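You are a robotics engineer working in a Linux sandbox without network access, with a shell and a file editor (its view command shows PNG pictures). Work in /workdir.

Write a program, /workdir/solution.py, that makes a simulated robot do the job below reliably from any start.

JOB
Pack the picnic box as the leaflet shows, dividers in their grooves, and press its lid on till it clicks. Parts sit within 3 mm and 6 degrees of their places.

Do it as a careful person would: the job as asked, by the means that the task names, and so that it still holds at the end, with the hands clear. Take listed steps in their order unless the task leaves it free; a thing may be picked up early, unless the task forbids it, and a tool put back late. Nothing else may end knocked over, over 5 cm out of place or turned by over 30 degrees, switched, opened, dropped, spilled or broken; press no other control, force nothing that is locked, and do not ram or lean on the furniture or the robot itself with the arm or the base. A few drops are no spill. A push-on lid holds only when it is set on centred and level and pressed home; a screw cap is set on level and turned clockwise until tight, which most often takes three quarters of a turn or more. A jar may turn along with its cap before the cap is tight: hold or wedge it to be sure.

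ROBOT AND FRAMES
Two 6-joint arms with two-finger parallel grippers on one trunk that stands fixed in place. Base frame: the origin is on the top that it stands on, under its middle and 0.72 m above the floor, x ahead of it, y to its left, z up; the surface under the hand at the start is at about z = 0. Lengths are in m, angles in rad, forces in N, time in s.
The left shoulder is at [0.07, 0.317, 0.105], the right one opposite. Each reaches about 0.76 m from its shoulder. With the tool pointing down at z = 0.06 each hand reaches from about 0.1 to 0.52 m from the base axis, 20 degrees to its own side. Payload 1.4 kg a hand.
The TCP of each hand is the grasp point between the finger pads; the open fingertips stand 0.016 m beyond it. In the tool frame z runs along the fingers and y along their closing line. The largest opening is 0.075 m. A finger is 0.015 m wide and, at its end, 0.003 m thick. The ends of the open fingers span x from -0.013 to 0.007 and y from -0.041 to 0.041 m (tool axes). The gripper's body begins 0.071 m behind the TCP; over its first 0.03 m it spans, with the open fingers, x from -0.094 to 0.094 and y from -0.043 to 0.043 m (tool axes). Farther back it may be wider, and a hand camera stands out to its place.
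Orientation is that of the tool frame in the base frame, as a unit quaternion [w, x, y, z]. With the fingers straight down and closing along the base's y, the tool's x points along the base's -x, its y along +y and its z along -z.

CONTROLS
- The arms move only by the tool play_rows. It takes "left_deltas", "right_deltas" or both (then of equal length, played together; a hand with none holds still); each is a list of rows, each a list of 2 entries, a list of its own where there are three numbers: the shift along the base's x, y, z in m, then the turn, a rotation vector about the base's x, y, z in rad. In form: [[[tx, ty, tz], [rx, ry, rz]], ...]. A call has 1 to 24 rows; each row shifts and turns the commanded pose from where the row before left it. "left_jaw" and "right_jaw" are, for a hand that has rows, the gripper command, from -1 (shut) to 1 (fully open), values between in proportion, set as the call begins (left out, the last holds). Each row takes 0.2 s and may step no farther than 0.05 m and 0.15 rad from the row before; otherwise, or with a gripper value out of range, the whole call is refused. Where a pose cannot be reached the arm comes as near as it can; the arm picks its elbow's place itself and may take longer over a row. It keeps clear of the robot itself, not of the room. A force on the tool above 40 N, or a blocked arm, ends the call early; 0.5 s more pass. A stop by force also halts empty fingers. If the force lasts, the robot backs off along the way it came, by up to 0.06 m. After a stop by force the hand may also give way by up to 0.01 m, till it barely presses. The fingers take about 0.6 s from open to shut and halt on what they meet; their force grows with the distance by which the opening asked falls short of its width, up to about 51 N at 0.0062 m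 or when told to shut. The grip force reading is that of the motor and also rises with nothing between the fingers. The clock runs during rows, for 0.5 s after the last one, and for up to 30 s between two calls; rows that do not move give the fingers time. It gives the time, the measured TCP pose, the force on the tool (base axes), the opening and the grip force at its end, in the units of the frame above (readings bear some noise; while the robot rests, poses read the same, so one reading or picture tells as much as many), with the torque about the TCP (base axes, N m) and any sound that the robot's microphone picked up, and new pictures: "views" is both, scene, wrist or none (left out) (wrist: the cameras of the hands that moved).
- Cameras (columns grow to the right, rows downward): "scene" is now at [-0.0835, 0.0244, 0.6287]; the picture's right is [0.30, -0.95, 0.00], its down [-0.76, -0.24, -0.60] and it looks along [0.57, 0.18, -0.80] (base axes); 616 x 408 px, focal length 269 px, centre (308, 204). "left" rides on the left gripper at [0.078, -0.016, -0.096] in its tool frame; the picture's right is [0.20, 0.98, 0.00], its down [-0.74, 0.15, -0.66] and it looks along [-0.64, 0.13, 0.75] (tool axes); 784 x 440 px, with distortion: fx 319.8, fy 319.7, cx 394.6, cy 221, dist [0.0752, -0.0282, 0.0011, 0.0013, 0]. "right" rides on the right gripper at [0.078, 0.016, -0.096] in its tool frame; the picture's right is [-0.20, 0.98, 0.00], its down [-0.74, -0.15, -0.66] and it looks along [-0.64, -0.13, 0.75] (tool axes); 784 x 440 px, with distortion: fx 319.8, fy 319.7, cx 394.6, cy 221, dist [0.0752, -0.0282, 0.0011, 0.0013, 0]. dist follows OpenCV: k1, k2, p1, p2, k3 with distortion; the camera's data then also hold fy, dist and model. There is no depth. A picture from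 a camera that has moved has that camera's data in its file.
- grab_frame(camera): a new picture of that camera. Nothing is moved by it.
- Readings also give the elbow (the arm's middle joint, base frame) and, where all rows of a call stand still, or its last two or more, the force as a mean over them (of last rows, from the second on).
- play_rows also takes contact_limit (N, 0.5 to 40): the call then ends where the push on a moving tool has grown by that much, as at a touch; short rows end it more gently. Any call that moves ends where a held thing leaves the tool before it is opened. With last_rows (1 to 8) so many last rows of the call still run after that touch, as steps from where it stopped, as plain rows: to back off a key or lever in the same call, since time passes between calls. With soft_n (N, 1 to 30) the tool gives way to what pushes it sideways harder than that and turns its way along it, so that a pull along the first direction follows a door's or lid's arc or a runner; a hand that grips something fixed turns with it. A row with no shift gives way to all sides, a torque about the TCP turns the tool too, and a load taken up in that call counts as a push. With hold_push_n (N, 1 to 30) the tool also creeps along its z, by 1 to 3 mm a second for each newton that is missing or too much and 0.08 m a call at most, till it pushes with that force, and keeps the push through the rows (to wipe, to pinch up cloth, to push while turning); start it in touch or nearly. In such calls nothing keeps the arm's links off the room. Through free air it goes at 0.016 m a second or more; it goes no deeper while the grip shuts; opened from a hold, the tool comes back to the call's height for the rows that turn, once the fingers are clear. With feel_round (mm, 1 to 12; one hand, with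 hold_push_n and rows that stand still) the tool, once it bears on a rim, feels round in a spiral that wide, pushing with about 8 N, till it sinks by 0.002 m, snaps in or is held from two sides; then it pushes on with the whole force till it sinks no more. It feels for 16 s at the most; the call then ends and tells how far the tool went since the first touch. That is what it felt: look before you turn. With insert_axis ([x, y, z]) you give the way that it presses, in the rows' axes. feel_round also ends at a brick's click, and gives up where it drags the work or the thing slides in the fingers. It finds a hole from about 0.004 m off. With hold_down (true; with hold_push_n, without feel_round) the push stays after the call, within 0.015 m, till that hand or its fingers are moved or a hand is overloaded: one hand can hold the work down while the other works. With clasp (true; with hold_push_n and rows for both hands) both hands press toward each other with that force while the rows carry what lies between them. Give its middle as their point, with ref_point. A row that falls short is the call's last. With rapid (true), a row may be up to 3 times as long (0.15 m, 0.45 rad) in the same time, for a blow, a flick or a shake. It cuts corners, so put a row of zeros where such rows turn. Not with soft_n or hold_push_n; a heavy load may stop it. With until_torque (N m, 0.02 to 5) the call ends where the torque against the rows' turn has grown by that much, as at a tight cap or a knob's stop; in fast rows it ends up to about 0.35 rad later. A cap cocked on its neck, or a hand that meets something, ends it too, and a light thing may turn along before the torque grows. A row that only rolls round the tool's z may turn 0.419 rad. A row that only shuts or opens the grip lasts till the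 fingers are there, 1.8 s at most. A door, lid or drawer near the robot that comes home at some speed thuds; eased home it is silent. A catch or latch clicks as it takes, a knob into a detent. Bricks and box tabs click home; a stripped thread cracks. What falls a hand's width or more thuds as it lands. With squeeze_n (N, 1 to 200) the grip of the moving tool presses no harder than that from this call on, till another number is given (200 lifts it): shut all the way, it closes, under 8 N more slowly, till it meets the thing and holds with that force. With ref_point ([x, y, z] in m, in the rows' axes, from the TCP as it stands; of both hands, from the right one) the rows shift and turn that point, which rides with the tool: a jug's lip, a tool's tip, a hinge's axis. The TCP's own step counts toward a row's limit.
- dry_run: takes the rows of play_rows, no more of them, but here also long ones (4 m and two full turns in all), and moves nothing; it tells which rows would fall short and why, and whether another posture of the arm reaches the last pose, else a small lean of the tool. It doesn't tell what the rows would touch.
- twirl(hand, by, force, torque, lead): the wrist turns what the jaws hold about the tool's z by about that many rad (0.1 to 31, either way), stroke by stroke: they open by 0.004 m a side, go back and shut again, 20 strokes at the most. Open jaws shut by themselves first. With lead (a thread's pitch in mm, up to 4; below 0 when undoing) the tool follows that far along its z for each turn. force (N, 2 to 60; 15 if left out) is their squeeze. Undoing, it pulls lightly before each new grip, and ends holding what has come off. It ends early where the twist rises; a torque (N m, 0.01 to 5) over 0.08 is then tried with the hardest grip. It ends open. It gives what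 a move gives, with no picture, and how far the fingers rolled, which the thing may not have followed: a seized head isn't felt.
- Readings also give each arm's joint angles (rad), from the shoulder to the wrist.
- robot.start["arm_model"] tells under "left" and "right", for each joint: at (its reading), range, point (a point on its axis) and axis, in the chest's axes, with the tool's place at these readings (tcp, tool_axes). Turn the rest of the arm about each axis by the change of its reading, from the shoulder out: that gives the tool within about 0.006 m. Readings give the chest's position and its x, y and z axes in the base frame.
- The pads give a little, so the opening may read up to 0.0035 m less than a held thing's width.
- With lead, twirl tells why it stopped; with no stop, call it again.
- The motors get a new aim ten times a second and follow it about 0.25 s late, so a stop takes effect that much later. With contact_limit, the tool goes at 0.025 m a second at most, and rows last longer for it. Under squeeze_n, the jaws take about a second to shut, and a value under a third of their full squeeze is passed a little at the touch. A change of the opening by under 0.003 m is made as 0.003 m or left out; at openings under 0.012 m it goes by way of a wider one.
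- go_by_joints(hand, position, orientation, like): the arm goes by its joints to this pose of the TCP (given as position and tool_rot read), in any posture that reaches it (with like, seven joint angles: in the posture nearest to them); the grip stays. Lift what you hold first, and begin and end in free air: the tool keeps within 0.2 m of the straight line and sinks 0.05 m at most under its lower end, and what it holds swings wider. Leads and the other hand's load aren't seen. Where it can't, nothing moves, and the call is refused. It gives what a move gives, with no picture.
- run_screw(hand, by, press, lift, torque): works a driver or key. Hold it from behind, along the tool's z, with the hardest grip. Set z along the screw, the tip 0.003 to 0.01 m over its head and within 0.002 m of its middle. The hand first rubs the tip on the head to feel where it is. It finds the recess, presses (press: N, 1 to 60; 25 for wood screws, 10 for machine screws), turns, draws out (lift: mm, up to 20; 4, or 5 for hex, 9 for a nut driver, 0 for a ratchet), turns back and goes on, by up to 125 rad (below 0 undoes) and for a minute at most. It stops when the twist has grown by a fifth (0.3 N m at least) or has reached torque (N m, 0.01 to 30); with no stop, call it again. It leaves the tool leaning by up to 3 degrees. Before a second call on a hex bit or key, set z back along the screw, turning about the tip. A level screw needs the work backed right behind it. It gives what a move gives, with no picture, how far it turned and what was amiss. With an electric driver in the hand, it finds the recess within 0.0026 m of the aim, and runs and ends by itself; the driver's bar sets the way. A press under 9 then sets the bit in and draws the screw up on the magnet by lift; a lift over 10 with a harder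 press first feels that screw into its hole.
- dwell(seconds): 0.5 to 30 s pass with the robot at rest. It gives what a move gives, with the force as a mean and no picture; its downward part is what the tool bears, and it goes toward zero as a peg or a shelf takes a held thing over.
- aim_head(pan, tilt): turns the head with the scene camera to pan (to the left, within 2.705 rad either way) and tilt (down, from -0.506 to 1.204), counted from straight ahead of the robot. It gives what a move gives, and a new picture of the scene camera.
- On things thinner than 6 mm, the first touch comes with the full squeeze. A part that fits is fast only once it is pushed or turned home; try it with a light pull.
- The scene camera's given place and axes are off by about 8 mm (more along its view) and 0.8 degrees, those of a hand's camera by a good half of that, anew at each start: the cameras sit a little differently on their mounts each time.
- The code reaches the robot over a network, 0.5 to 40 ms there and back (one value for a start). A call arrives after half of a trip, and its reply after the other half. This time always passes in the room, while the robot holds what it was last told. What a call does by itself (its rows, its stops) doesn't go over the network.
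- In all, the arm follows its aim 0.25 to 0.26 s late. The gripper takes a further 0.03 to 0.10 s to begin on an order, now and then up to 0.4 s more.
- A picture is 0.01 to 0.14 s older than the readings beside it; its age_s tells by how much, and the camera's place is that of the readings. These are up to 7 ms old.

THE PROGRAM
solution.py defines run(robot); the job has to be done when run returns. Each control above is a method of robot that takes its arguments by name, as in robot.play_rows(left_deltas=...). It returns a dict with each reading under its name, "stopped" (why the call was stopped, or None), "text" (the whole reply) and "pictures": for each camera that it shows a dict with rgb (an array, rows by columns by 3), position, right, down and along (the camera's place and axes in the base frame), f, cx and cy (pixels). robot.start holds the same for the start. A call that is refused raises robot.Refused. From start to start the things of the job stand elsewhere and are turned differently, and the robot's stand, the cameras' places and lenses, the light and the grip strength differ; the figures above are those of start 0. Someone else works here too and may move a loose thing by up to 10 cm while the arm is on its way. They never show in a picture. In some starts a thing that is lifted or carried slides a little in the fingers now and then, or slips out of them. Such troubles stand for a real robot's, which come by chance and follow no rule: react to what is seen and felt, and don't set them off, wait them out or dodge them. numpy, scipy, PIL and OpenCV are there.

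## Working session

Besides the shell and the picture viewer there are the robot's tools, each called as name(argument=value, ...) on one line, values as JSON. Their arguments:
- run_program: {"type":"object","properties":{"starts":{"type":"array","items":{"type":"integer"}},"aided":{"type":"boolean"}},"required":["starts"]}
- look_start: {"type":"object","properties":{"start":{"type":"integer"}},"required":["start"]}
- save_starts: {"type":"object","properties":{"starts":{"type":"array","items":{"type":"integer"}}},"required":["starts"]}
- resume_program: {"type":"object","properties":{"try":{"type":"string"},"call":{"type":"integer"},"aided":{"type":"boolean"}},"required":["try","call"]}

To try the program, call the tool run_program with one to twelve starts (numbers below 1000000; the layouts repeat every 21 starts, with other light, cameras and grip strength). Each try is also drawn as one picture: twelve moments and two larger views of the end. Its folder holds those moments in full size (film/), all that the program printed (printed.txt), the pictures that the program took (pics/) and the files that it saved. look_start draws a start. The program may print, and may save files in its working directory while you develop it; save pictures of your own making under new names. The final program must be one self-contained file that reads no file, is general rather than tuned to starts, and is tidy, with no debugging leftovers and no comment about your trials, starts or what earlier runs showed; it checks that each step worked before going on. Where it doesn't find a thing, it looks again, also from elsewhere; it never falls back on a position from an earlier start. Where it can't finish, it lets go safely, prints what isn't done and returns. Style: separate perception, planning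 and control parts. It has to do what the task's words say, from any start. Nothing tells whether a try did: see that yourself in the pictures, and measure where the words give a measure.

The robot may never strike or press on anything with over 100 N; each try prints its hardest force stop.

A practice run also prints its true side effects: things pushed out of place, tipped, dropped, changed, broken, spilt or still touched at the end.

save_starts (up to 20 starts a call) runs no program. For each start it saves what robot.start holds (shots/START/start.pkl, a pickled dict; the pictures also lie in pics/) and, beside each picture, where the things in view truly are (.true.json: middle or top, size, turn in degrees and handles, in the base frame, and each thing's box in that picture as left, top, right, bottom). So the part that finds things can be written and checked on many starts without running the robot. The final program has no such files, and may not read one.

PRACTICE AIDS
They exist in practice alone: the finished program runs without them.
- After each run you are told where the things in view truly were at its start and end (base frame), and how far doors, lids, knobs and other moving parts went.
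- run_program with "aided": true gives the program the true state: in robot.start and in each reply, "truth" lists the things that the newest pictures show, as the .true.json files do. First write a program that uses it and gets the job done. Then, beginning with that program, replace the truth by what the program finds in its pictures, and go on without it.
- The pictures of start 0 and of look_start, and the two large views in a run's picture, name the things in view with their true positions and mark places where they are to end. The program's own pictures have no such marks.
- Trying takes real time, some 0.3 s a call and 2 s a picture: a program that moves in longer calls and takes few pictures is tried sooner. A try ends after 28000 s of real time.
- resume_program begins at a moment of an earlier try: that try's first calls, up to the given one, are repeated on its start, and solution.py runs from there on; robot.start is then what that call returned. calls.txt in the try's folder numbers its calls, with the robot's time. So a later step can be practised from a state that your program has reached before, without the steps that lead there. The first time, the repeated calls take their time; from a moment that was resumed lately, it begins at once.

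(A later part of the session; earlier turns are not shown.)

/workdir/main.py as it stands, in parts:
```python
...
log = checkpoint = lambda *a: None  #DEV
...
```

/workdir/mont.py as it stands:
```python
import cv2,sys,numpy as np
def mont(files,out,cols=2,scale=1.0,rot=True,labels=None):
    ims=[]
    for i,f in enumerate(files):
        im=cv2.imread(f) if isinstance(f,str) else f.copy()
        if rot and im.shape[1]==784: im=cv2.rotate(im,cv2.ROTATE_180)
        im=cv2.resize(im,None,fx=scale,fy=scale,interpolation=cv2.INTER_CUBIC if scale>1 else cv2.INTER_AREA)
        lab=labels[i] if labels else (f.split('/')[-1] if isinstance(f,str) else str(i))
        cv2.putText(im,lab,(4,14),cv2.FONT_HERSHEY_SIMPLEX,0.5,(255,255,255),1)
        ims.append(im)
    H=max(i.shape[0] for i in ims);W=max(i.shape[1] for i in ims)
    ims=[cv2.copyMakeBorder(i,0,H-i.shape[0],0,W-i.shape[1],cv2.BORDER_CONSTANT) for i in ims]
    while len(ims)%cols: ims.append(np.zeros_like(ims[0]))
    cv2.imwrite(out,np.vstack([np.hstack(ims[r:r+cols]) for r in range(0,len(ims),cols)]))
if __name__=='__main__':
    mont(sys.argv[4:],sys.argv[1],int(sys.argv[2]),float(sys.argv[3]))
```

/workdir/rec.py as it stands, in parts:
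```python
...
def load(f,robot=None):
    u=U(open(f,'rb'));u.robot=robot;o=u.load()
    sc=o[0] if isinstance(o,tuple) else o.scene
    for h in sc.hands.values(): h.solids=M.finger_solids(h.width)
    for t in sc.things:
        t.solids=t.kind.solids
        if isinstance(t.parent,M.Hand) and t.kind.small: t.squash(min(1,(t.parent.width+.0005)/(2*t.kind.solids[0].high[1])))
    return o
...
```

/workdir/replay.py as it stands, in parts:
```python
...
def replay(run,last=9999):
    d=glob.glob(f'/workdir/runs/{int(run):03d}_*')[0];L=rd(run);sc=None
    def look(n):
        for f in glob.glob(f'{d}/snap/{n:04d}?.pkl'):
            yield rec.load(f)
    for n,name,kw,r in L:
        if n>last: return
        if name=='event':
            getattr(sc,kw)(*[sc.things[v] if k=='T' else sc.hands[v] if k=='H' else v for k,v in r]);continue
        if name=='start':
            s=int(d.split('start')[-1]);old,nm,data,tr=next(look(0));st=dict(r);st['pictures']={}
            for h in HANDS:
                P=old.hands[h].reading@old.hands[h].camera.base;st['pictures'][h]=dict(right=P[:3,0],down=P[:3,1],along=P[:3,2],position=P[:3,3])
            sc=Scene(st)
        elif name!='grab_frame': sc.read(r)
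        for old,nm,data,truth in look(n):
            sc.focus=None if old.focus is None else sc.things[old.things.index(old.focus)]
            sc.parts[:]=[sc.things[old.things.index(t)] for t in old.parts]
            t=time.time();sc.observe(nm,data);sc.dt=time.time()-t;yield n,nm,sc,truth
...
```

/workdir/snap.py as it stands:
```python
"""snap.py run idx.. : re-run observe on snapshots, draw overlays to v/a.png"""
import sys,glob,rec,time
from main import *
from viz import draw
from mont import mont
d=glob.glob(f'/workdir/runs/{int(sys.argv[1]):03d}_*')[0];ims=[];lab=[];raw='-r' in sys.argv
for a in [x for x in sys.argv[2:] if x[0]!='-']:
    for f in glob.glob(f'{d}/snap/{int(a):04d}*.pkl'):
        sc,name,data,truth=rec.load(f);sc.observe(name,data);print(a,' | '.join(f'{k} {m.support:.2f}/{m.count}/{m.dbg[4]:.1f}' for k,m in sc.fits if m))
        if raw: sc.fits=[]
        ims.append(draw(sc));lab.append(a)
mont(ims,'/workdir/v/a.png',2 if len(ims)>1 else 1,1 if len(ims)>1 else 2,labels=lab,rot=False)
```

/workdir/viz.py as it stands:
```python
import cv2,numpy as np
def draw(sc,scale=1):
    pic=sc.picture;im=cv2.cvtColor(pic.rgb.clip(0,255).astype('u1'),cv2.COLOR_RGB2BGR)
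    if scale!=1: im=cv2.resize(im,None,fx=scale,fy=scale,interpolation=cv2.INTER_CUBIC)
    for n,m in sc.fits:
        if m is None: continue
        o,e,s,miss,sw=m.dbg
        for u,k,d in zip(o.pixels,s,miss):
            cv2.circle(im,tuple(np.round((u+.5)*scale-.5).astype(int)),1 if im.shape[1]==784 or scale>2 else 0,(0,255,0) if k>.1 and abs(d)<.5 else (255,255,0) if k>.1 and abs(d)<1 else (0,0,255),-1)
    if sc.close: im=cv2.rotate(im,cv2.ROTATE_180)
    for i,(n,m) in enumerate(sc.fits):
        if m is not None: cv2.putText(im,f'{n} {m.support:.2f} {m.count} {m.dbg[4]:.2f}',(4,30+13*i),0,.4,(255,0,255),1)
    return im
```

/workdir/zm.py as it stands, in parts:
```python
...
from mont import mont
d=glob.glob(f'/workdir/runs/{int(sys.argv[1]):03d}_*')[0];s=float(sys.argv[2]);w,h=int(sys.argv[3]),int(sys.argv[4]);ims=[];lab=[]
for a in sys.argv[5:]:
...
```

run_program(starts=[7,5,3], aided=true)

```text
start 7: the program ran to its end; ended at 28 s after 18 calls; force stops 0; side effects: none; picture: runs/013_start7/film.png
truly, at the start (base frame, m): seaweed rice roll middle [0.558, 0.562, 0.021], turned -145.0 degrees; long divider middle [0.297, 0.021, 0.026], turned -135.0 degrees; short divider middle [0.269, 0.049, 0.026], turned -135.0 degrees; sauce bottle middle [0.19, 0.052, 0.026], turned 36.0 degrees; seaweed rice roll middle [0.571, 0.706, 0.015], turned 57.0 degrees; seaweed rice roll middle [0.48, 0.596, 0.015], turned -46.0 degrees; seaweed rice roll middle [0.498, 0.464, 0.021], turned 176.0 degrees; fluted cup middle [0.368, 0.416, 0.017], turned -28.0 degrees; rice cake middle [0.298, 0.364, 0.022], turned -118.0 degrees; fluted cup middle [0.105, 0.15, 0.017], turned 77.0 degrees; rice cake middle [0.164, 0.375, 0.016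], turned 145.0 degrees; omelette slice middle [0.249, 0.102, 0.021], turned 78.0 degrees; omelette slice middle [0.352, 0.011, 0.021], turned -116.0 degrees; snap lid middle [0.684, 0.481, 0.031], turned -33.0 degrees; flags drawer middle [0.437, -0.414, 0.042], slid to 0.0 (shut 0.0, open 0.22); candles drawer middle [0.437, -0.414, -0.098], slid to 0.0 (shut 0.0, open 0.22)
truly, at the end (base frame, m): seaweed rice roll middle [0.558, 0.562, 0.021], turned -145.0 degrees; long divider middle [0.297, 0.021, 0.026], turned -135.0 degrees; short divider middle [0.269, 0.049, 0.026], turned -135.0 degrees; sauce bottle middle [0.19, 0.052, 0.026], turned 36.0 degrees; seaweed rice roll middle [0.571, 0.706, 0.015], turned 57.0 degrees; seaweed rice roll middle [0.48, 0.596, 0.015], turned -46.0 degrees; fluted cup middle [0.368, 0.416, 0.017], turned -28.0 degrees; rice cake middle [0.298, 0.364, 0.022], turned -118.0 degrees; fluted cup middle [0.105, 0.15, 0.017], turned 77.0 degrees; rice cake middle [0.164, 0.375, 0.016], turned 145.0 degrees; omelette slice middle [0.249, 0.102, 0.021], turned 78.0 degrees; omelette slice middle [0.352, 0.011, 0.021], turned -116.0 degrees; snap lid middle [0.684, 0.481, 0.031], turned -33.0 degrees; flags drawer middle [0.437, -0.414, 0.042], slid to 0.0 (shut 0.0, open 0.22); picnic box middle [0.395, 0.239, 0.019], turned -135.0 degrees; picnic lunch kit board middle [0.438, 0.297, 0.009], turned -135.0 degrees
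truly, parts that move: flags drawer slides from 0 (shut) to 220 (open) mm: 0 at the start, 0 to 0 on the way, 0 at the end; candles drawer slides from 0 (shut) to 220 (open) mm: 0 at the start, 0 to 0 on the way, 0 at the end
Setback with the lid: no grip reaches it
Setback with the lid: no grip reaches it
Setback with the lid: no grip reaches it
Setback with the lid: no grip reaches it
Setback with the lid: no grip reaches it
Not done: lid

start 5: the program ran to its end; ended at 145 s after 117 calls; force stops 0; side effects: none; picture: runs/013_start5/film.png
truly, at the start (base frame, m): seaweed rice roll middle [0.221, 0.355, 0.021], turned 28.0 degrees; long divider middle [0.445, -0.325, 0.026], turned -90.0 degrees; short divider middle [0.405, -0.325, 0.026], turned -90.0 degrees; sauce bottle middle [0.498, -0.394, 0.026], turned -116.0 degrees; seaweed rice roll middle [0.184, 0.224, 0.018], turned 80.0 degrees; seaweed rice roll middle [0.255, 0.21, 0.021], turned -90.0 degrees; seaweed rice roll middle [0.141, 0.006, 0.015], turned -156.0 degrees; fluted cup middle [0.092, 0.073, 0.011], turned 175.0 degrees; rice cake middle [0.214, -0.232, 0.022], turned -10.0 degrees; fluted cup middle [0.105, -0.114, 0.011], turned -135.0 degrees; rice cake middle [0.219, -0.304, 0.022], turned -40.0 degrees; omelette slice middle [0.331, -0.309, 0.021], turned 21.0 degrees; omelette slice middle [0.315, -0.445, 0.018], turned 162.0 degrees; snap lid middle [0.385, 0.24, 0.031], turned -90.0 degrees; picnic box middle [0.36, -0.102, 0.019], turned -90.0 degrees; picnic lunch kit board middle [0.35, -0.03, 0.009], turned -90.0 degrees
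truly, at the end (base frame, m): seaweed rice roll middle [0.221, 0.355, 0.021], turned 29.0 degrees; long divider middle [0.381, -0.108, 0.038], turned 89.0 degrees; short divider middle [0.405, -0.325, 0.026], turned -90.0 degrees; sauce bottle middle [0.498, -0.394, 0.026], turned -116.0 degrees; seaweed rice roll middle [0.184, 0.224, 0.018], turned 80.0 degrees; seaweed rice roll middle [0.255, 0.21, 0.021], turned -90.0 degrees; seaweed rice roll middle [0.141, 0.006, 0.015], turned -156.0 degrees; fluted cup middle [0.092, 0.073, 0.011], turned 175.0 degrees; rice cake middle [0.214, -0.232, 0.022], turned -10.0 degrees; fluted cup middle [0.105, -0.114, 0.011], turned -135.0 degrees; rice cake middle [0.219, -0.304, 0.022], turned -40.0 degrees; omelette slice middle [0.331, -0.309, 0.021], turned 21.0 degrees; omelette slice middle [0.315, -0.445, 0.018], turned 162.0 degrees; snap lid middle [0.385, 0.24, 0.031], turned -90.0 degrees; teal class t-shirt middle [0.303, 0.534, 0.032], its own corners (two of the hem, then the upper outer ends) [[0.224, 0.53, 0.001], [0.296, 0.538, 0.001], [0.352, 0.436, 0.001], [0.248, 0.611, 0.001]], the middle of its top edge [0.387, 0.512, 0.005], 21% lying open; picnic box middle [0.361, -0.103, 0.019], turned -90.0 degrees
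Setback with the long divider: it has not found its grooves
Setback with the long divider: it has not found its grooves
Setback with the long divider: it has not found its grooves
Setback with the long divider: it has not found its grooves
Not done: long divider, short divider, roll, roll, roll, roll, blue cup, red cup, pink cake, green cake, omelette, omelette, bottle, lid

start 3: the program ran to its end; ended at 199 s after 145 calls; force stops 0; side effects: picnic cup1 is still touched; picture: runs/013_start3/film.png
truly, at the start (base frame, m): seaweed rice roll middle [0.622, 0.701, 0.018], turned -69.0 degrees; long divider middle [0.297, 0.021, 0.026], turned -135.0 degrees; short divider middle [0.269, 0.049, 0.026], turned -135.0 degrees; sauce bottle middle [0.357, -0.022, 0.02], turned 137.0 degrees; seaweed rice roll middle [0.525, 0.668, 0.015], turned -142.0 degrees; seaweed rice roll middle [0.287, 0.355, 0.021], turned 97.0 degrees; seaweed rice roll middle [0.355, 0.545, 0.015], turned -34.0 degrees; fluted cup middle [0.466, 0.401, 0.017], turned -24.0 degrees; rice cake middle [0.092, 0.132, 0.022], turned 64.0 degrees; fluted cup middle [0.268, 0.282, 0.017], turned 139.0 degrees; rice cake middle [0.168, 0.19, 0.022], turned -139.0 degrees; omelette slice middle [0.218, 0.071, 0.021], turned -150.0 degrees; omelette slice middle [0.302, -0.09, 0.01], turned 130.0 degrees; snap lid middle [0.687, 0.441, 0.031], turned 38.0 degrees; flags drawer middle [0.437, -0.414, 0.042], slid to 0.0 (shut 0.0, open 0.22); cupcake middle [0.532, -0.409, 0.192]
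truly, at the end (base frame, m): seaweed rice roll middle [0.623, 0.701, 0.018], turned -69.0 degrees; long divider middle [0.297, 0.021, 0.026], turned -135.0 degrees; short divider middle [0.269, 0.049, 0.026], turned -135.0 degrees; sauce bottle middle [0.357, -0.022, 0.02], turned 137.0 degrees; seaweed rice roll middle [0.525, 0.668, 0.015], turned -142.0 degrees; seaweed rice roll middle [0.287, 0.355, 0.021], turned 97.0 degrees; seaweed rice roll middle [0.355, 0.545, 0.015], turned -34.0 degrees; fluted cup middle [0.262, 0.357, 0.122], turned 122.0 degrees; rice cake middle [0.256, 0.355, 0.129], turned 140.0 degrees; fluted cup middle [0.385, 0.265, 0.021], turned 176.0 degrees; rice cake middle [0.168, 0.19, 0.022], turned -139.0 degrees; omelette slice middle [0.218, 0.071, 0.021], turned -150.0 degrees; omelette slice middle [0.302, -0.09, 0.01], turned 130.0 degrees; snap lid middle [0.687, 0.441, 0.031], turned 39.0 degrees; flags drawer middle [0.437, -0.414, 0.042], slid to 0.0 (shut 0.0, open 0.22); picnic box middle [0.395, 0.239, 0.019], turned -135.0 degrees
truly, parts that move: flags drawer slides from 0 (shut) to 220 (open) mm: 0 at the start, 0 to 0 on the way, 0 at the end
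Setback with the pink cake: the hand does not get where it should
Setback with the blue cup: the blue cup is not to be found
Not done: pink cake, green cake, omelette, omelette, bottle, lid
```

```bash
cd /workdir; ls -la --time-style=full-iso runs/01[345]*/{dev.txt,snap/0000s.pkl}; for r in runs/01[345]*; do echo $r; grep -v -E "slide|travel| miss|look" $r/dev.txt; done
```

```text
-rw-r--r-- 1 agent agent   17027 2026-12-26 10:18:51.451254123 +0000 runs/013_start3/dev.txt
-rw-r--r-- 1 agent agent 1063333 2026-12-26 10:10:22.835276965 +0000 runs/013_start3/snap/0000s.pkl
-rw-r--r-- 1 agent agent   12757 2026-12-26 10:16:47.967259669 +0000 runs/013_start5/dev.txt
-rw-r--r-- 1 agent agent 1063211 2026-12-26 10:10:22.647276973 +0000 runs/013_start5/snap/0000s.pkl
-rw-r--r-- 1 agent agent    2440 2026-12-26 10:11:24.619274190 +0000 runs/013_start7/dev.txt
-rw-r--r-- 1 agent agent 1063315 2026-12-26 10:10:23.651276928 +0000 runs/013_start7/snap/0000s.pkl
runs/013_start3
   0    0.0     7 ===  box
   6   14.1    33 ===  blue cup
   6   14.1    33 pick blue cup left [0.3 7. ] [462.3 394.1  16.8] tilt 10 True
  15   27.1    59  shut 44.8 46.800000000000004 5.3
  16   29.1    64 bring room 7.725569850697917
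  29   43.1   101 DONE blue cup 0.76 [ -1.   -0.4   1.9  -3.6 -12.7 363.2]
  29   43.1   101 ===  blue cup
  31   46.4   107 ===  red cup
  31   46.4   107 pick red cup left [0.2 8.5] [267.4 275.1  18.5] tilt 10 True
  38   56.3   127  shut 46.4 46.800000000000004 6.5
  39   58.3   131 bring room 7.534850110132361
  52   72.4   170 DONE red cup 0.61 [ -1.1  -1.    0.9  -8.1 -18.3 699.5]
  52   72.4   170 ===  blue cup
  52   72.4   170 pick blue cup left [0.5 6.7] [424.9 300.4  18.1] tilt 11 True
  59   82.2   189  shut 44.5 46.800000000000004 6.1
  60   84.2   193 bring room 8.571935564197876
  73   97.5   229 DONE blue cup 0.76 [ -0.7  -0.7   2.    1.7 -18.6  19.9]
  73   97.5   229 ===  pink cake
  75  102.8   238 pick pink cake left [ 1.7 10. ] [ 92.  122.3  22.5] tilt 0 True
  82  111.7   255  shut 23.900000000000002 29.8 5.5
  83  113.7   259 bring room 0.9987769213049223
  95  128.3   300 SETBACK the hand does not get where it should
  95  128.3   300 ===  pink cake
  96  129.4   303  shut 23.599999999999998 29.8 4.8
  97  131.3   306 bring room 1.5921040574703982
 110  143.9   343 DONE pink cake 3.58 [  -3.2    7.2    5.5 -166.2   41.2 -861.3]
 110  143.9   343 ===  blue cup
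 143  194.4   499 SETBACK the blue cup is not to be found
 145  198.9   509 end
runs/013_start5
   0    0.0     9 ===  box
   6   13.2    32 ===  long divider
   6   13.2    32 pick long divider right [0.4 7.3] [ 464.1 -335.1   25.5] tilt 0 True
  14   29.0    58  shut 2.3 2.8 51.1
  15   30.9    64 bring room 10.0
  29   50.6   123    in 16.0 [  -2.6   -0.4   14.7    3.8    1.2 3139.9]
  31   53.0   131    in -0.5 [   -2.6    -0.2     0.9   -14.     -1.1 -3140. ]
  34   55.6   138 DONE long divider 0.90 [   -2.7    -0.1     0.4    -4.6    22.5 -3139.7]
  36   59.5   146 DONE long divider 0.81 [   -2.      0.2     1.5    -4.7    38.2 -3138.4]
  36   59.5   146 ===  long divider
  40   64.6   157 pick long divider right [ 0.3 10. ] [ 392.8 -110.8   28.4] tilt 10 True
  47   72.6   174  shut 2.0 2.8 51.6
  48   74.6   178 bring room 10.0
  59   84.0   206    in 16.0 [   -0.6     0.     19.5    20.4    12.4 -3139.5]
  59   84.0   206 SETBACK it has not found its grooves
  59   84.0   206 ===  long divider
  60   85.1   209  shut 2.0 2.8 51.9
  61   86.6   213 bring room 10.0
  72   96.1   242    in 16.0 [    0.9    -1.     19.4    21.2     6.6 -3141.1]
  74   98.1   249    in -0.5 [  -1.4    0.    16.4    6.7  -25.1 3137.4]
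  74   98.1   249 SETBACK it has not found its grooves
  74   98.1   249 ===  long divider
  75   99.1   252  shut 2.0 2.8 52.0
  76  100.8   257 bring room 10.0
  91  113.8   300    in 16.0 [   -0.3     0.3    18.5    12.2     9.  -3138.5]
  93  115.8   307    in -0.5 [   -1.3     0.7    18.    -13.5    37.1 -3137.1]
  93  115.8   307 SETBACK it has not found its grooves
  93  115.8   307 ===  long divider
  94  116.9   310  shut 2.0 2.8 52.6
  95  118.7   315 bring room 10.0
 108  130.4   358    in 16.0 [    3.1     0.7    18.8    25.     10.5 -3140.7]
 108  130.4   358 SETBACK it has not found its grooves
 109  131.7   361  shut 2.0 2.8 52.0
 112  135.7   369  shut 2.0 2.8 51.9
 113  138.4   375 STOP stopped in row 6 (right hand): the force on the tool changed by as much as was asked; the commanded pose now lies on the row's line, as far along as the tool got [('stopped in row 6 (right hand)', "the force on the tool changed by as much as was asked; the commanded pose now lies on the row's line, as far along as the tool got")]
 116  140.8   380 DONE long divider inf [   3.     0.1   19.3  -61.3  -10.9 3133.3]
 117  144.9   385 end
runs/013_start7
   0    0.0     6 ===  box
   6   13.5    29 ===  lid
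   8   16.7    38 SETBACK no grip reaches it
   8   16.7    38 ===  lid
  10   18.6    43 SETBACK no grip reaches it
  10   18.6    43 ===  lid
  12   20.4    47 SETBACK no grip reaches it
  12   20.4    47 ===  lid
  14   21.8    51 SETBACK no grip reaches it
  14   21.8    51 ===  lid
  16   23.2    55 SETBACK no grip reaches it
  18   28.2    61 end
```

```bash
cd /workdir; sed -i 's/\[0\];ims/[0];ims/' snap.py; cat > rd.py <<'E'
import pickle,glob
def folder(run):
    run=str(run);n,_,s=run.partition('.')
    return glob.glob(f'/workdir/runs/{int(n):03d}_start{s or "*"}')[0]
def rd(run):
    f=open(folder(run)+'/log.pkl','rb');out=[]
    while True:
        try: out.append(pickle.load(f))
        except Exception: return out
E
sed -i "s|d=glob.glob(f'/workdir/runs/{int(sys.argv\[1\]):03d}_\*')\[0\]|from rd import folder;d=folder(sys.argv[1])|" snap.py zm.py; sed -i "s|d=glob.glob(f'/workdir/runs/{int(run):03d}_\*')\[0\]|from rd import folder;d=folder(run)|" replay.py; awk '$1>=73 && $1<=112' runs/013_start3/dev.txt | cut -c1-200; python3 snap.py 13.3 29 86 90 94 105 110
```

```text
  73   97.5   229   look left 0.4s fingers 0.95/155 | WIDE | box 0.94/148 | roll 1.00/46 | blue cup 0.78/91 | red cup 0.86/49 | lid 0.94/70
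  73   97.5   229 DONE blue cup 0.76 [ -0.7  -0.7   2.    1.7 -18.6  19.9]
  73   97.5   229 ===  pink cake
  74  102.8   236    travel [-2.1  0.   0.1  4.8  1.4 -5.7]
  75  102.8   238   look left 0.4s fingers 0.95/155 | box 0.79/61 | long divider 0.76/25 | short divider 0.72/18 | pink cake found  1.00/43 | green cake found 0.88/51
  75  102.8   238 pick pink cake left [ 1.7 10. ] [ 92.  122.3  22.5] tilt 0 True
  76  104.9   241    travel [-0.1 -0.1 -0.1 -2.3 -2.6  4.1]
  77  104.9   243   look left 0.2s fingers 0.98/162 | box 0.82/82 | pink cake 1.00/50 | green cake 0.96/55
  78  107.5   246    slide [-0.   1.1 -0.5  1.   1.5  1.6] [-1.1  0.3  1. ]
  79  107.5   248   look left 0.2s fingers 0.96/162 | box 0.86/66 | pink cake 1.00/56 | green cake 0.98/62
  79  107.5   248    miss [ -0.5  -1.3   0.4   0.   -2.5 -17.3]
  80  109.5   250    slide [-0.2  0.6 -0.6  3.4  0.5 -1.4] [-0.1 -0.4  0.6]
  81  109.5   252   look left 0.2s fingers 0.98/162 | box 0.73/49 | pink cake 0.89/62 | green cake 0.83/71
  81  109.5   252    miss [ 0.3 -0.3  1.  -0.9 -1.7 -0.1]
  82  111.7   255  shut 23.900000000000002 29.8 5.5
  83  113.7   259    slide [ 0.6 -0.6 -0.9 -3.9 -2.5 -0.1] [-0.1  0.2 -0.7]
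  83  113.7   259 bring room 0.9987769213049223
  84  116.7   265    travel [ -0.7   2.3   1.4   1.8   2.  -10.6]
  85  116.7   268   look left 0.3s fingers 0.87/148 | box 0.91/187 | roll 0.96/67 | WIDE | blue cup 0.85/72 | red cup 0.90/50 | pink cake 0.62/45
  86  119.0   272    slide [-0.6 -1.  -2.2 -2.   3.  -3.2] [-0.4 -0.6  0. ]
  87  119.0   274   look left 0.2s fingers 0.87/147 | box 0.93/190 | roll 1.00/71 | blue cup 0.81/73 | red cup 0.82/51 | WIDE | pink cake 0.72/46
  87  119.0   274    miss [  1.5  -6.6  -2.2 288.7  -1.   46.1]
  88  121.7   279    slide [-0.5 -0.3 -1.6 -5.2  4.1 -0.8] [-1.3  0.5 -0.9]
  89  121.7   281   look left 0.2s fingers 0.86/146 | box 0.98/211 | roll 1.00/88 | blue cup 0.93/74 | red cup 0.91/46 | pink cake 0.78/46
  89  121.7   281    miss [-0.6  0.7  1.6 10.9 -5.7  9.8]
  90  123.5   284    slide [-0.1 -0.9 -1.2 -1.7 -0.  -0.2] [-0.9  1.3 -0.5]
  91  123.5   286   look left 0.2s fingers 0.97/149 | box 0.98/165 | roll 1.00/86 | blue cup 0.96/74 | red cup 0.94/48 | pink cake 0.70/46
  91  123.5   286    miss [-0.3  0.9  0.9 -3.2 -3.5  9.7]
  92  125.9   291    slide [-0.4  3.6  3.7 26.8 -4.5 -0.8] [ 0.9 -0.8  4.9]
  93  125.9   293   look left 0.3s fingers 0.94/150 | box 0.99/172 | roll 1.00/74 | blue cup 0.22/96 | red cup 0.85/54 | WIDE | pink cake 0.71/42 | blue cup found 1 0.69/96
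  93  125.9   293    miss [ -1.5  -5.7   3.7 118.6 -89.1  72.6]
  94  128.3   299    slide [ 0.3 -1.4 -0.6 -3.6 -1.4  3.3] [0.7 0.2 0.1]
  95  128.3   300   look left 0.2s fingers 0.92/157 | box 0.93/179 | roll 1.00/47 | red cup 0.89/57 | WIDE | pink cake 0.79/39 | blue cup found 1 0.62/100
  95  128.3   300    miss [ 1.4  3.9  1.8 30.3 80.6 -1.6]
  95  128.3   300 SETBACK the hand does not get where it should
  95  128.3   300 ===  pink cake
  96  129.4   303  shut 23.599999999999998 29.8 4.8
  97  131.3   306    slide [ 0.  -0.4 -1.5 -3.4 -5.7  0. ] [-0.5 -0.5 -0.4]
  97  131.3   306 bring room 1.5921040574703982
  98  132.5   309    travel [ 0.8  1.3  1.5  4.2 -3.9 -4.1]
  99  132.5   311   look left 0.4s fingers 0.97/157 | box 0.96/140 | roll 0.89/91 | red cup 0.85/52 | WIDE | pink cake 0.79/43 | lid 0.92/60 | blue cup found 1 0.68/56
 100  134.9   316    slide [-0.7 -0.1 -0.9  1.9  5.3 -1.5] [ 0.1 -0.9 -1.3]
 101  134.9   317   look left 0.2s fingers 0.94/156 | box 0.97/149 | roll 0.88/108 | red cup 0.93/55 | pink cake 0.76/42 | blue cup found 1 0.98/66
 101  134.9   317    miss [  1.2   1.1   0.3 -17.5 -18.2  19.9]
 102  136.7   321    slide [-1.3 -0.1 -0.9 -0.3  4.6  0.8] [ 1.2 -1.3 -0.6]
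 103  136.7   323   look left 0.3s fingers 0.96/156 | box 0.95/148 | roll 0.89/111 | blue cup 0.99/67 | red cup 0.94/53 | pink cake 0.71/41 | lid 1.00/24
 103  136.7   323    miss [ 1.  -1.2  0.6 -5.8 -0.9  2.4]
 104  138.6   326    slide [-0.1 -0.3  1.  -3.6 -0.9 -0.3] [-0.4 -0.9  0.1]
 105  138.6   328   look left 0.2s fingers 0.95/155 | box 0.94/148 | roll 0.91/111 | blue cup 0.99/67 | red cup 0.92/51 | pink cake 0.70/43 | lid 1.00/25
 105  138.6   328    miss [-0.   0.9 -1.3 -2.3  1.2  6.5]
 106  141.0   333    slide [-0.5  0.6 -0.4 -1.  -0.3  5.3] [-0.8  0.2  0.5]
 107  141.0   335   look left 0.3s fingers 0.99/156 | box 0.97/169 | roll 0.96/83 | blue cup 0.96/94 | red cup 0.80/59 | pink cake 0.76/42
 107  141.0   335    miss [ 0.8  0.3  0.1  2.9 -0.1 -3.5]
 109  143.9   341    slide [ 0.8  0.4 -1.7 -0.5 -2.8 -0.6] [ 0.2  0.4 -1.8]
 110  143.9   343   look left 0.3s fingers 0.88/169 | box 0.98/146 | roll 0.89/115 | blue cup 0.12/86 | red cup 0.72/58 | WIDE | pink cake 0.67/48 | lid 1.00/26
 110  143.9   343 DONE pink cake 3.58 [  -3.2    7.2    5.5 -166.2   41.2 -861.3]
 110  143.9   343 ===  blue cup
 111  147.1   350    travel [-1.3 -1.3 -0.9  1.2  2.   3. ]
 112  147.1   353   look left 0.5s fingers 0.92/169 | box 0.68/263 | long divider 1.00/20 | blue cup 0.03/61 | red cup 0.90/82 | pink cake 0.16/45 | lid 0.92/282
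29 fingers 0.95/155/-0.1 | box 0.85/149/0.0 | roll 1.00/41/-0.0 | blue cup 0.79/91/0.0 | lid 0.96/54/0.1
105 fingers 0.96/156/-0.1 | box 0.94/148/0.1 | roll 0.93/111/-0.1 | blue cup 0.99/67/-0.0 | red cup 0.92/51/-0.1 | pink cake 0.70/44/0.1 | lid 1.00/25/0.2
110 fingers 0.88/169/-0.0 | box 0.98/146/0.1 | roll 0.89/115/-0.0 | blue cup 0.12/86/0.0 | red cup 0.72/58/-0.0 | pink cake 0.67/48/0.0 | lid 1.00/26/0.2
```

View /workdir/v/a.png

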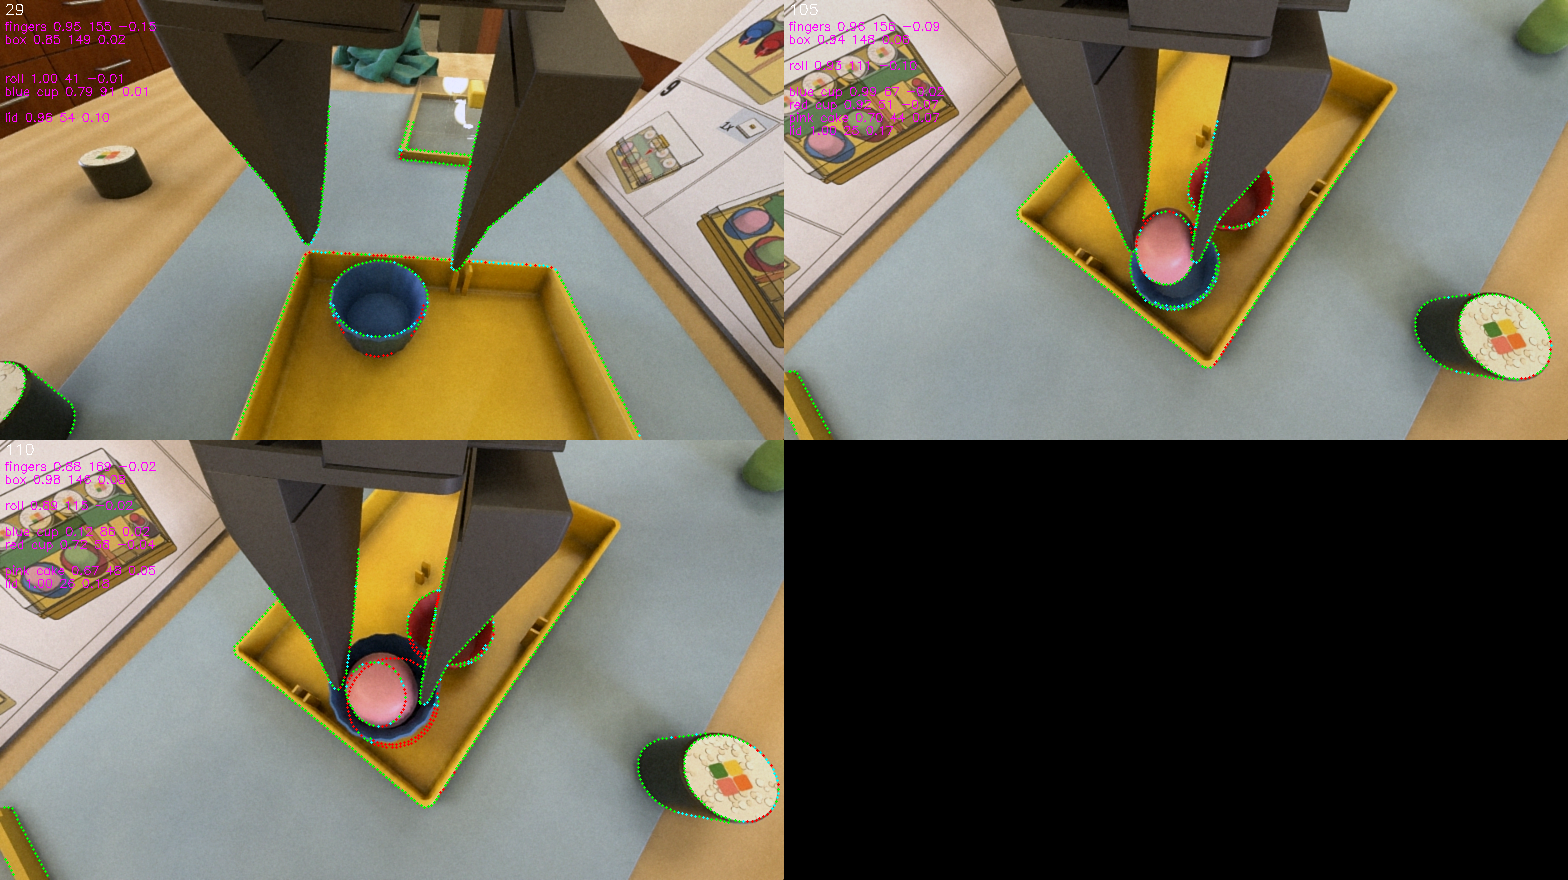

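```bash
cd /workdir; awk '$1>=14 && $1<=60' runs/013_start5/dev.txt | cut -c1-200; cat > tr.py <<'E'
"""tr.py run name [first last]: truth of things over a run"""
import sys;from rd import rd
last=None;a=[int(x) for x in sys.argv[3:]]+[0,9999][len(sys.argv)-3:]
for n,name,kw,r in rd(sys.argv[1]):
    if name!='event' and 'truth' in r and a[0]<=n<=a[1]:
        s=[(t['name'][:12],[round(x*1e3) for x in t['middle']],{k:v for k,v in t.items() if k not in('name','middle','box','size','camera','boxes')}) for t in r['truth'] if any(k in t['name'] for k in sys.argv[2].split(',')) and 'middle' in t]
        if s and s!=last: print(n,*s);last=s
E
python3 tr.py 13.5 "long div,picnic box" 14 60 | cut -c1-250;  python3 snap.py 13.5 25 27 29 31 34 36
```

```text
  14   29.0    58  shut 2.3 2.8 51.1
  15   30.9    64    slide [ 1.3  1.  -0.  -0.1 -5.8 -2.9] [-0.8 -0.2 -0.8]
  15   30.9    64 bring room 10.0
  17   40.2    87    travel [-0.3  0.2  1.8 -0.9 -3.9  9. ]
  18   40.2    88   look right 0.3s mat 1.00/152 | box 0.96/179 | long divider 0.94/80
  19   42.6    93    slide [ 0.7 -0.1 -0.3  0.7  3.2 -4.6] [1.8 0.9 0.2]
  20   42.6    95   look right 0.2s mat 1.00/157 | box 0.95/189 | long divider 0.90/80
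  20   42.6    95    miss [-0.5 -1.1  0.1 -5.3 -1.2  1.1]
  21   44.4    99    slide [ 0.4  0.6 -0.3 -0.3  1.1  0.3] [0.8 0.8 0.4]
  22   44.4   100   look right 0.2s mat 1.00/157 | box 0.94/188 | long divider 0.90/80
  22   44.4   100    miss [-0.4 -0.2  0.5 -0.5 -1.4  1. ]
  23   45.3   102    slide [-0.5 -0.6  0.3 -0.9  2.8 -1.1] [ 0.3  0.3 -0.4]
  24   46.9   106    slide [-0.9 -0.1 -1.6 -2.6  5.4  3.2] [2.  1.6 0.4]
  25   46.9   107   look right 0.3s mat 1.00/147 | box 0.94/197 | long divider 0.90/80
  25   46.9   107    miss [ 0.2  1.1  1.9  0.5 -5.8  0.5]
  26   48.7   113    slide [ 0.2  0.1 -0.1 -1.8 -1.3 -1.7] [-1.5 -1.  -0.6]
  27   48.7   115   look right 0.3s mat 1.00/146 | box 0.95/192 | long divider 0.90/80
  27   48.7   115    miss [-0.2 -0.3 -0.5  0.5  1.8  1.1]
  28   50.6   120    slide [ 0.1  0.9 -1.   3.1 -2.  -5.9] [ 0.1 -0.4 -0.5]
  29   50.6   123   look right 0.6s mat 1.00/142 | box 0.94/200 | long divider 0.88/74
  29   50.6   123    in 16.0 [  -2.6   -0.4   14.7    3.8    1.2 3139.9]
  30   53.0   129    slide [ 0.1 -0.3  0.4  7.8  0.6 -4.8] [-1.9  0.3  2.2]
  31   53.0   131   look right 0.2s mat 1.00/127 | box 0.94/215 | long divider 0.96/69
  31   53.0   131    in -0.5 [   -2.6    -0.2     0.9   -14.     -1.1 -3140. ]
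  33   55.6   136    slide [ 0.5  0.5 -2.6  1.5  7.  -0.1] [-0.2  0.9 -0.7]
  34   55.6   138   look right 0.2s mat 1.00/155 | box 0.95/178 | long divider 0.99/93
  34   55.6   138 DONE long divider 0.90 [   -2.7    -0.1     0.4    -4.6    22.5 -3139.7]
  35   59.5   143    travel [  1.    1.6   1.1   3.3  -6.8 -16.6]
  36   59.5   146   look right 0.5s fingers 0.98/139 | mat 0.95/147 | box 0.97/150 | long divider 0.80/159 | short divider 0.76/34 | omelette 1.00/21
  36   59.5   146 DONE long divider 0.81 [   -2.      0.2     1.5    -4.7    38.2 -3138.4]
  36   59.5   146 ===  long divider
  37   61.1   147    travel [-0.   1.5  1.6  3.1 -1.6 -9. ]
  38   61.1   149   look right 0.5s fingers 0.98/139 | mat 0.92/148 | box 0.99/147 | long divider 0.81/159 | WIDE | short divider 0.85/34 | omelette 0.95/19
  39   64.6   154    travel [ 1.   1.1  1.3 -0.6 -5.   4.7]
  40   64.6   157   look right 0.5s fingers 0.97/139 | mat 1.00/143 | box 0.97/143 | long divider 0.96/128
  40   64.6   157 pick long divider right [ 0.3 10. ] [ 392.8 -110.8   28.4] tilt 10 True
  41   66.5   159    travel [-0.3  0.4 -1.   3.3  1.6  0.9]
  42   66.5   161   look right 0.4s fingers 0.89/158 | mat 1.00/151 | WIDE | box 0.94/179 | long divider 0.95/131
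  43   68.6   164    slide [-0.1 -0.2 -1.5 -2.   0.6 -0.9] [-1.3 -0.5 -0.1]
  44   68.6   166   look right 0.3s mat 1.00/149 | box 0.94/210 | long divider 0.97/123
  44   68.6   166    miss [ 0.5  0.5  1.3  2.7 -3.1  0.4]
  45   70.9   168    slide [-0.6 -0.2 -0.4  1.7  1.6  0.9] [1.1 0.1 0.7]
  46   70.9   171   look right 0.5s mat 1.00/123 | box 0.86/239 | long divider 0.96/112 | roll found 1.56 0.90/31
  46   70.9   171    miss [ 0.8 -0.4  0.3 -2.3 -2.3 -1.1]
  47   72.6   174  shut 2.0 2.8 51.6
  48   74.6   178    slide [ 0.2  0.6 -1.   1.5  1.3  1.5] [-0.7 -0.3 -0.9]
  48   74.6   178 bring room 10.0
  49   75.5   180    travel [-0.3 -0.4 -0.8  3.4  2.2 -1.9]
  50   75.5   181   look right 0.3s mat 1.00/158 | box 0.93/167 | long divider 0.97/80
  51   77.8   185    slide [ 0.2 -0.3  0.1  3.  -0.6  2.5] [-0.6  0.6  0.3]
  52   77.8   187   look right 0.3s mat 1.00/161 | box 0.89/211 | long divider 0.97/80
  52   77.8   187    miss [-0.4  1.5  0.1 -6.8  1.8 -0.6]
  53   79.6   191    slide [-0.3 -0.2  0.3 -1.5  1.   0.7] [-1.3 -0.9 -1.8]
  54   79.6   192   look right 0.3s mat 1.00/163 | box 0.91/209 | long divider 0.96/81
  54   79.6   192    miss [ 0.5  0.1 -0.1  0.5 -2.8 -1.7]
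  55   80.7   194    slide [-0.2 -0.6  2.1 -0.4  2.8  0.3] [1.4 0.5 0.5]
  56   82.2   198    slide [-0.4  0.3  0.5 -4.3  4.2  1.9] [-2.1 -1.3 -0.7]
  57   82.2   200   look right 0.2s mat 1.00/157 | box 0.92/199 | long divider 0.96/81
  57   82.2   200    miss [ 0.1  0.5 -0.7  0.2 -4.3  6.2]
  58   84.0   204    slide [  0.4  -0.7   3.1 -12.2  -5.6  -4.5] [-1.7  0.1  7.1]
  59   84.0   206   look right 0.3s mat 1.00/155 | box 0.94/207 | long divider 0.96/81
  59   84.0   206    in 16.0 [   -0.6     0.     19.5    20.4    12.4 -3139.5]
  59   84.0   206 SETBACK it has not found its grooves
  59   84.0   206 ===  long divider
  60   85.1   209  shut 2.0 2.8 51.9
25 mat 1.00/147/-0.0 | box 0.94/197/0.0 | long divider 0.90/80/0.2
27 mat 1.00/146/-0.0 | box 0.95/192/-0.0 | long divider 0.90/80/0.2
29 mat 1.00/142/0.0 | box 0.94/200/-0.1 | long divider 0.88/74/0.2
31 mat 1.00/127/-0.0 | box 0.94/215/-0.2 | long divider 0.96/69/-0.0
34 mat 1.00/155/0.0 | box 0.95/178/0.0 | long divider 0.99/93/0.0
36 fingers 0.98/139/-0.2 | mat 0.95/147/0.0 | box 0.97/150/-0.1 | long divider 0.80/159/-0.2 | short divider 0.76/34/-0.1 | omelette 1.00/21/0.1
```

View /workdir/v/a.png

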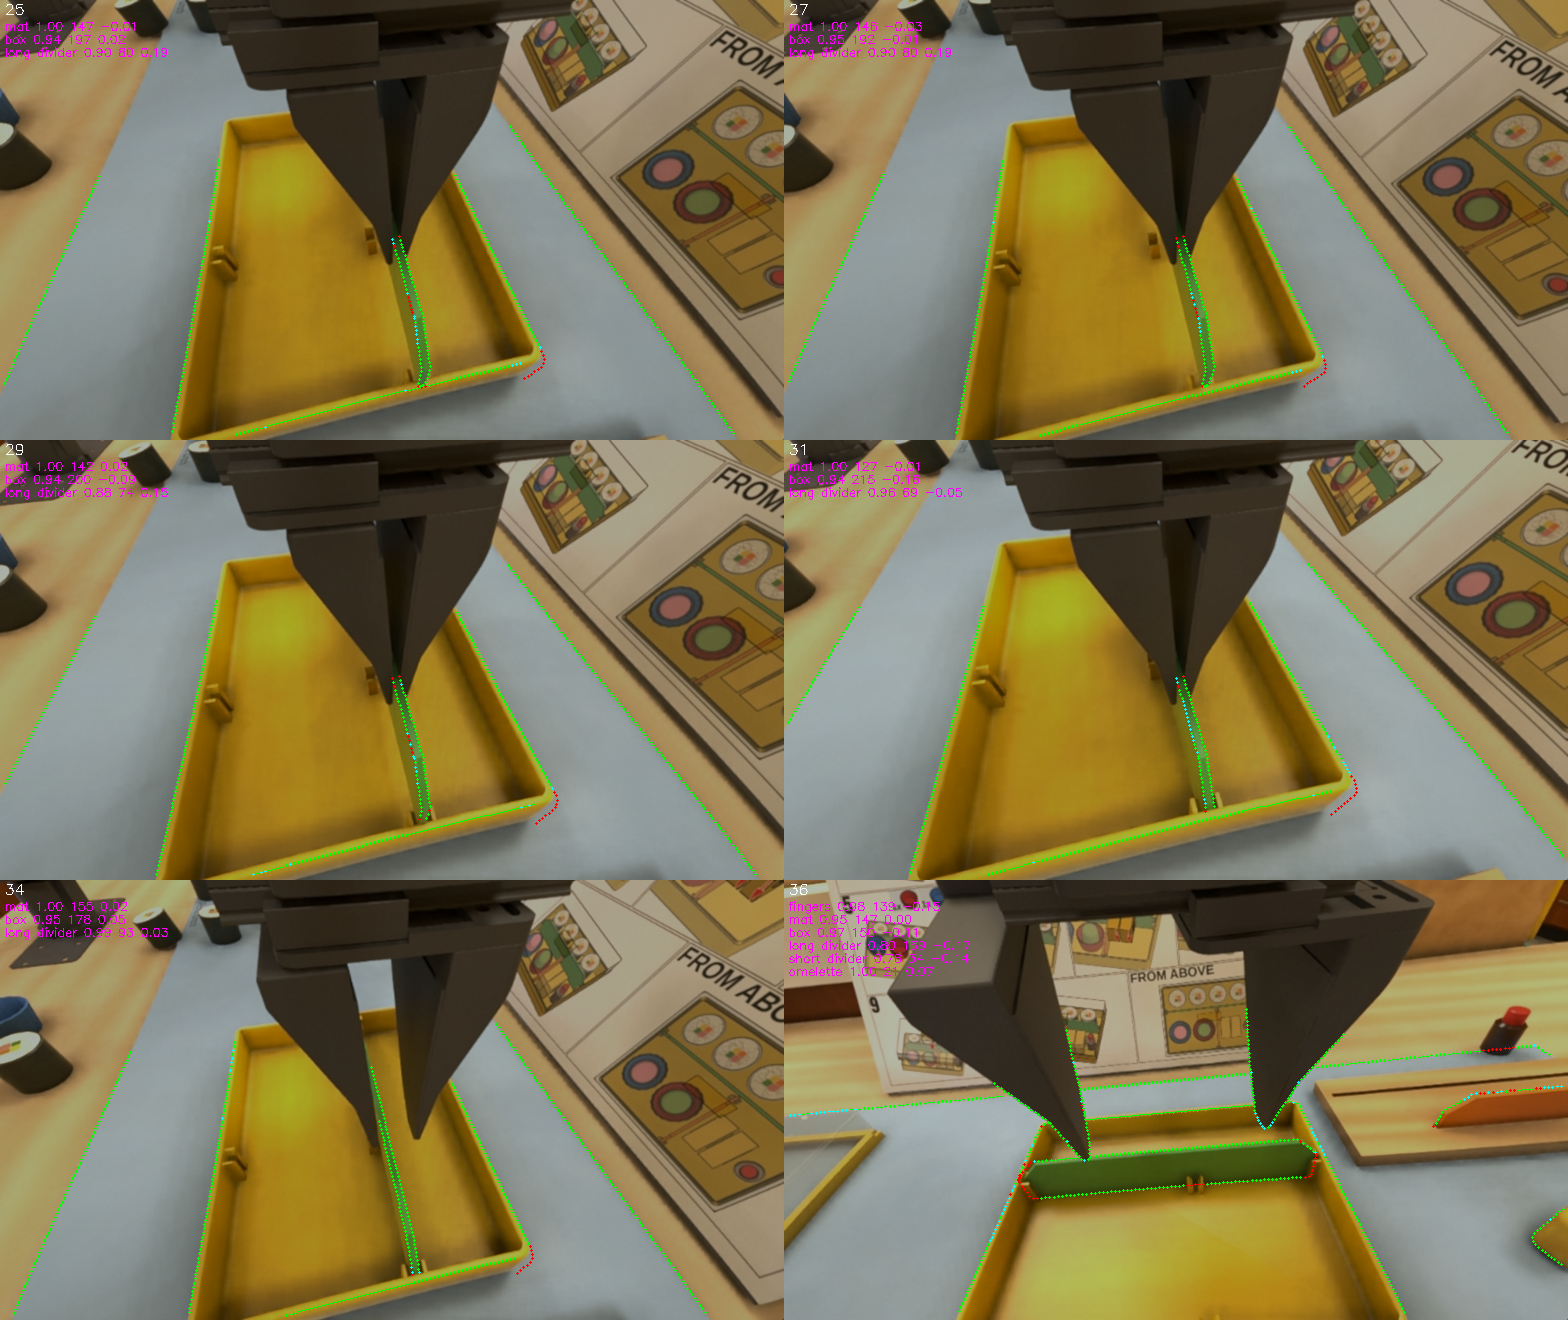

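```bash
cd /workdir; python3 -c "
from rd import rd
for n,name,kw,r in rd('13.5'):
    if n in(36,) and name!='event': print(r['truth'])
" | cut -c1-1500; python3 zm.py 13.5 4 200 110 36:240:310 36:520:280 40:400:300 42:400:200
```

```text
[{'name': 'seaweed rice roll', 'centre': [0.221, 0.355, 0.021], 'size': [0.036, 0.036, 0.03], 'yaw': 29.0, 'tilt': 0, 'foot_top_z': [0.006, 0.036]}, {'name': 'long divider', 'centre': [0.379, -0.105, 0.027], 'size': [0.183, 0.003, 0.034], 'yaw': 90.0, 'tilt': 0, 'foot_top_z': [0.01, 0.044]}, {'name': 'short divider', 'centre': [0.405, -0.325, 0.026], 'size': [0.082, 0.003, 0.034], 'yaw': -90.0, 'tilt': 0, 'foot_top_z': [0.009, 0.043]}, {'name': 'sauce bottle', 'centre': [0.498, -0.394, 0.026], 'size': [0.021, 0.021, 0.039], 'yaw': -116.0, 'tilt': 0, 'foot_top_z': [0.006, 0.045]}, {'name': 'seaweed rice roll', 'centre': [0.184, 0.224, 0.018], 'size': [0.036, 0.036, 0.03], 'yaw': 80.0, 'tilt': 12, 'foot_top_z': [-0.001, 0.037]}, {'name': 'seaweed rice roll', 'centre': [0.255, 0.21, 0.021], 'size': [0.036, 0.036, 0.03], 'yaw': -90.0, 'tilt': 0, 'foot_top_z': [0.006, 0.036]}, {'name': 'seaweed rice roll', 'centre': [0.141, 0.006, 0.015], 'size': [0.036, 0.036, 0.03], 'yaw': -156.0, 'tilt': 0, 'foot_top_z': [0.0, 0.03]}, {'name': 'fluted cup', 'centre': [0.092, 0.073, 0.011], 'size': [0.047, 0.045, 0.023], 'yaw': 175.0, 'tilt': 0, 'foot_top_z': [0.0, 0.023]}, {'name': 'rice cake', 'centre': [0.214, -0.232, 0.022], 'size': [0.03, 0.03, 0.031], 'yaw': -10.0, 'tilt': 0, 'foot_top_z': [0.006, 0.037]}, {'name': 'fluted cup', 'centre': [0.105, -0.114, 0.011], 'size': [0.047, 0.045, 0.023], 'yaw': -135.0, 'tilt': 0, 'foot_top_z': [0.0, 0.023]}, {'name': 'rice cake', 'centre': [0.219, -0.
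36 fingers 0.98/139/-0.2 | mat 0.95/147/0.0 | box 0.97/150/-0.1 | long divider 0.80/159/-0.2 | short divider 0.76/34/-0.1 | omelette 1.00/21/0.1
36 fingers 0.98/139/-0.2 | mat 0.95/147/0.0 | box 0.97/150/-0.1 | long divider 0.80/159/-0.2 | short divider 0.76/34/-0.1 | omelette 1.00/21/0.1
40 fingers 0.97/139/-0.1 | mat 1.00/143/0.0 | box 0.97/143/0.0 | long divider 0.96/128/-0.1
42 fingers 0.89/158/-0.3 | mat 1.00/151/0.0 | box 0.94/179/-0.1 | long divider 0.95/131/0.0
```

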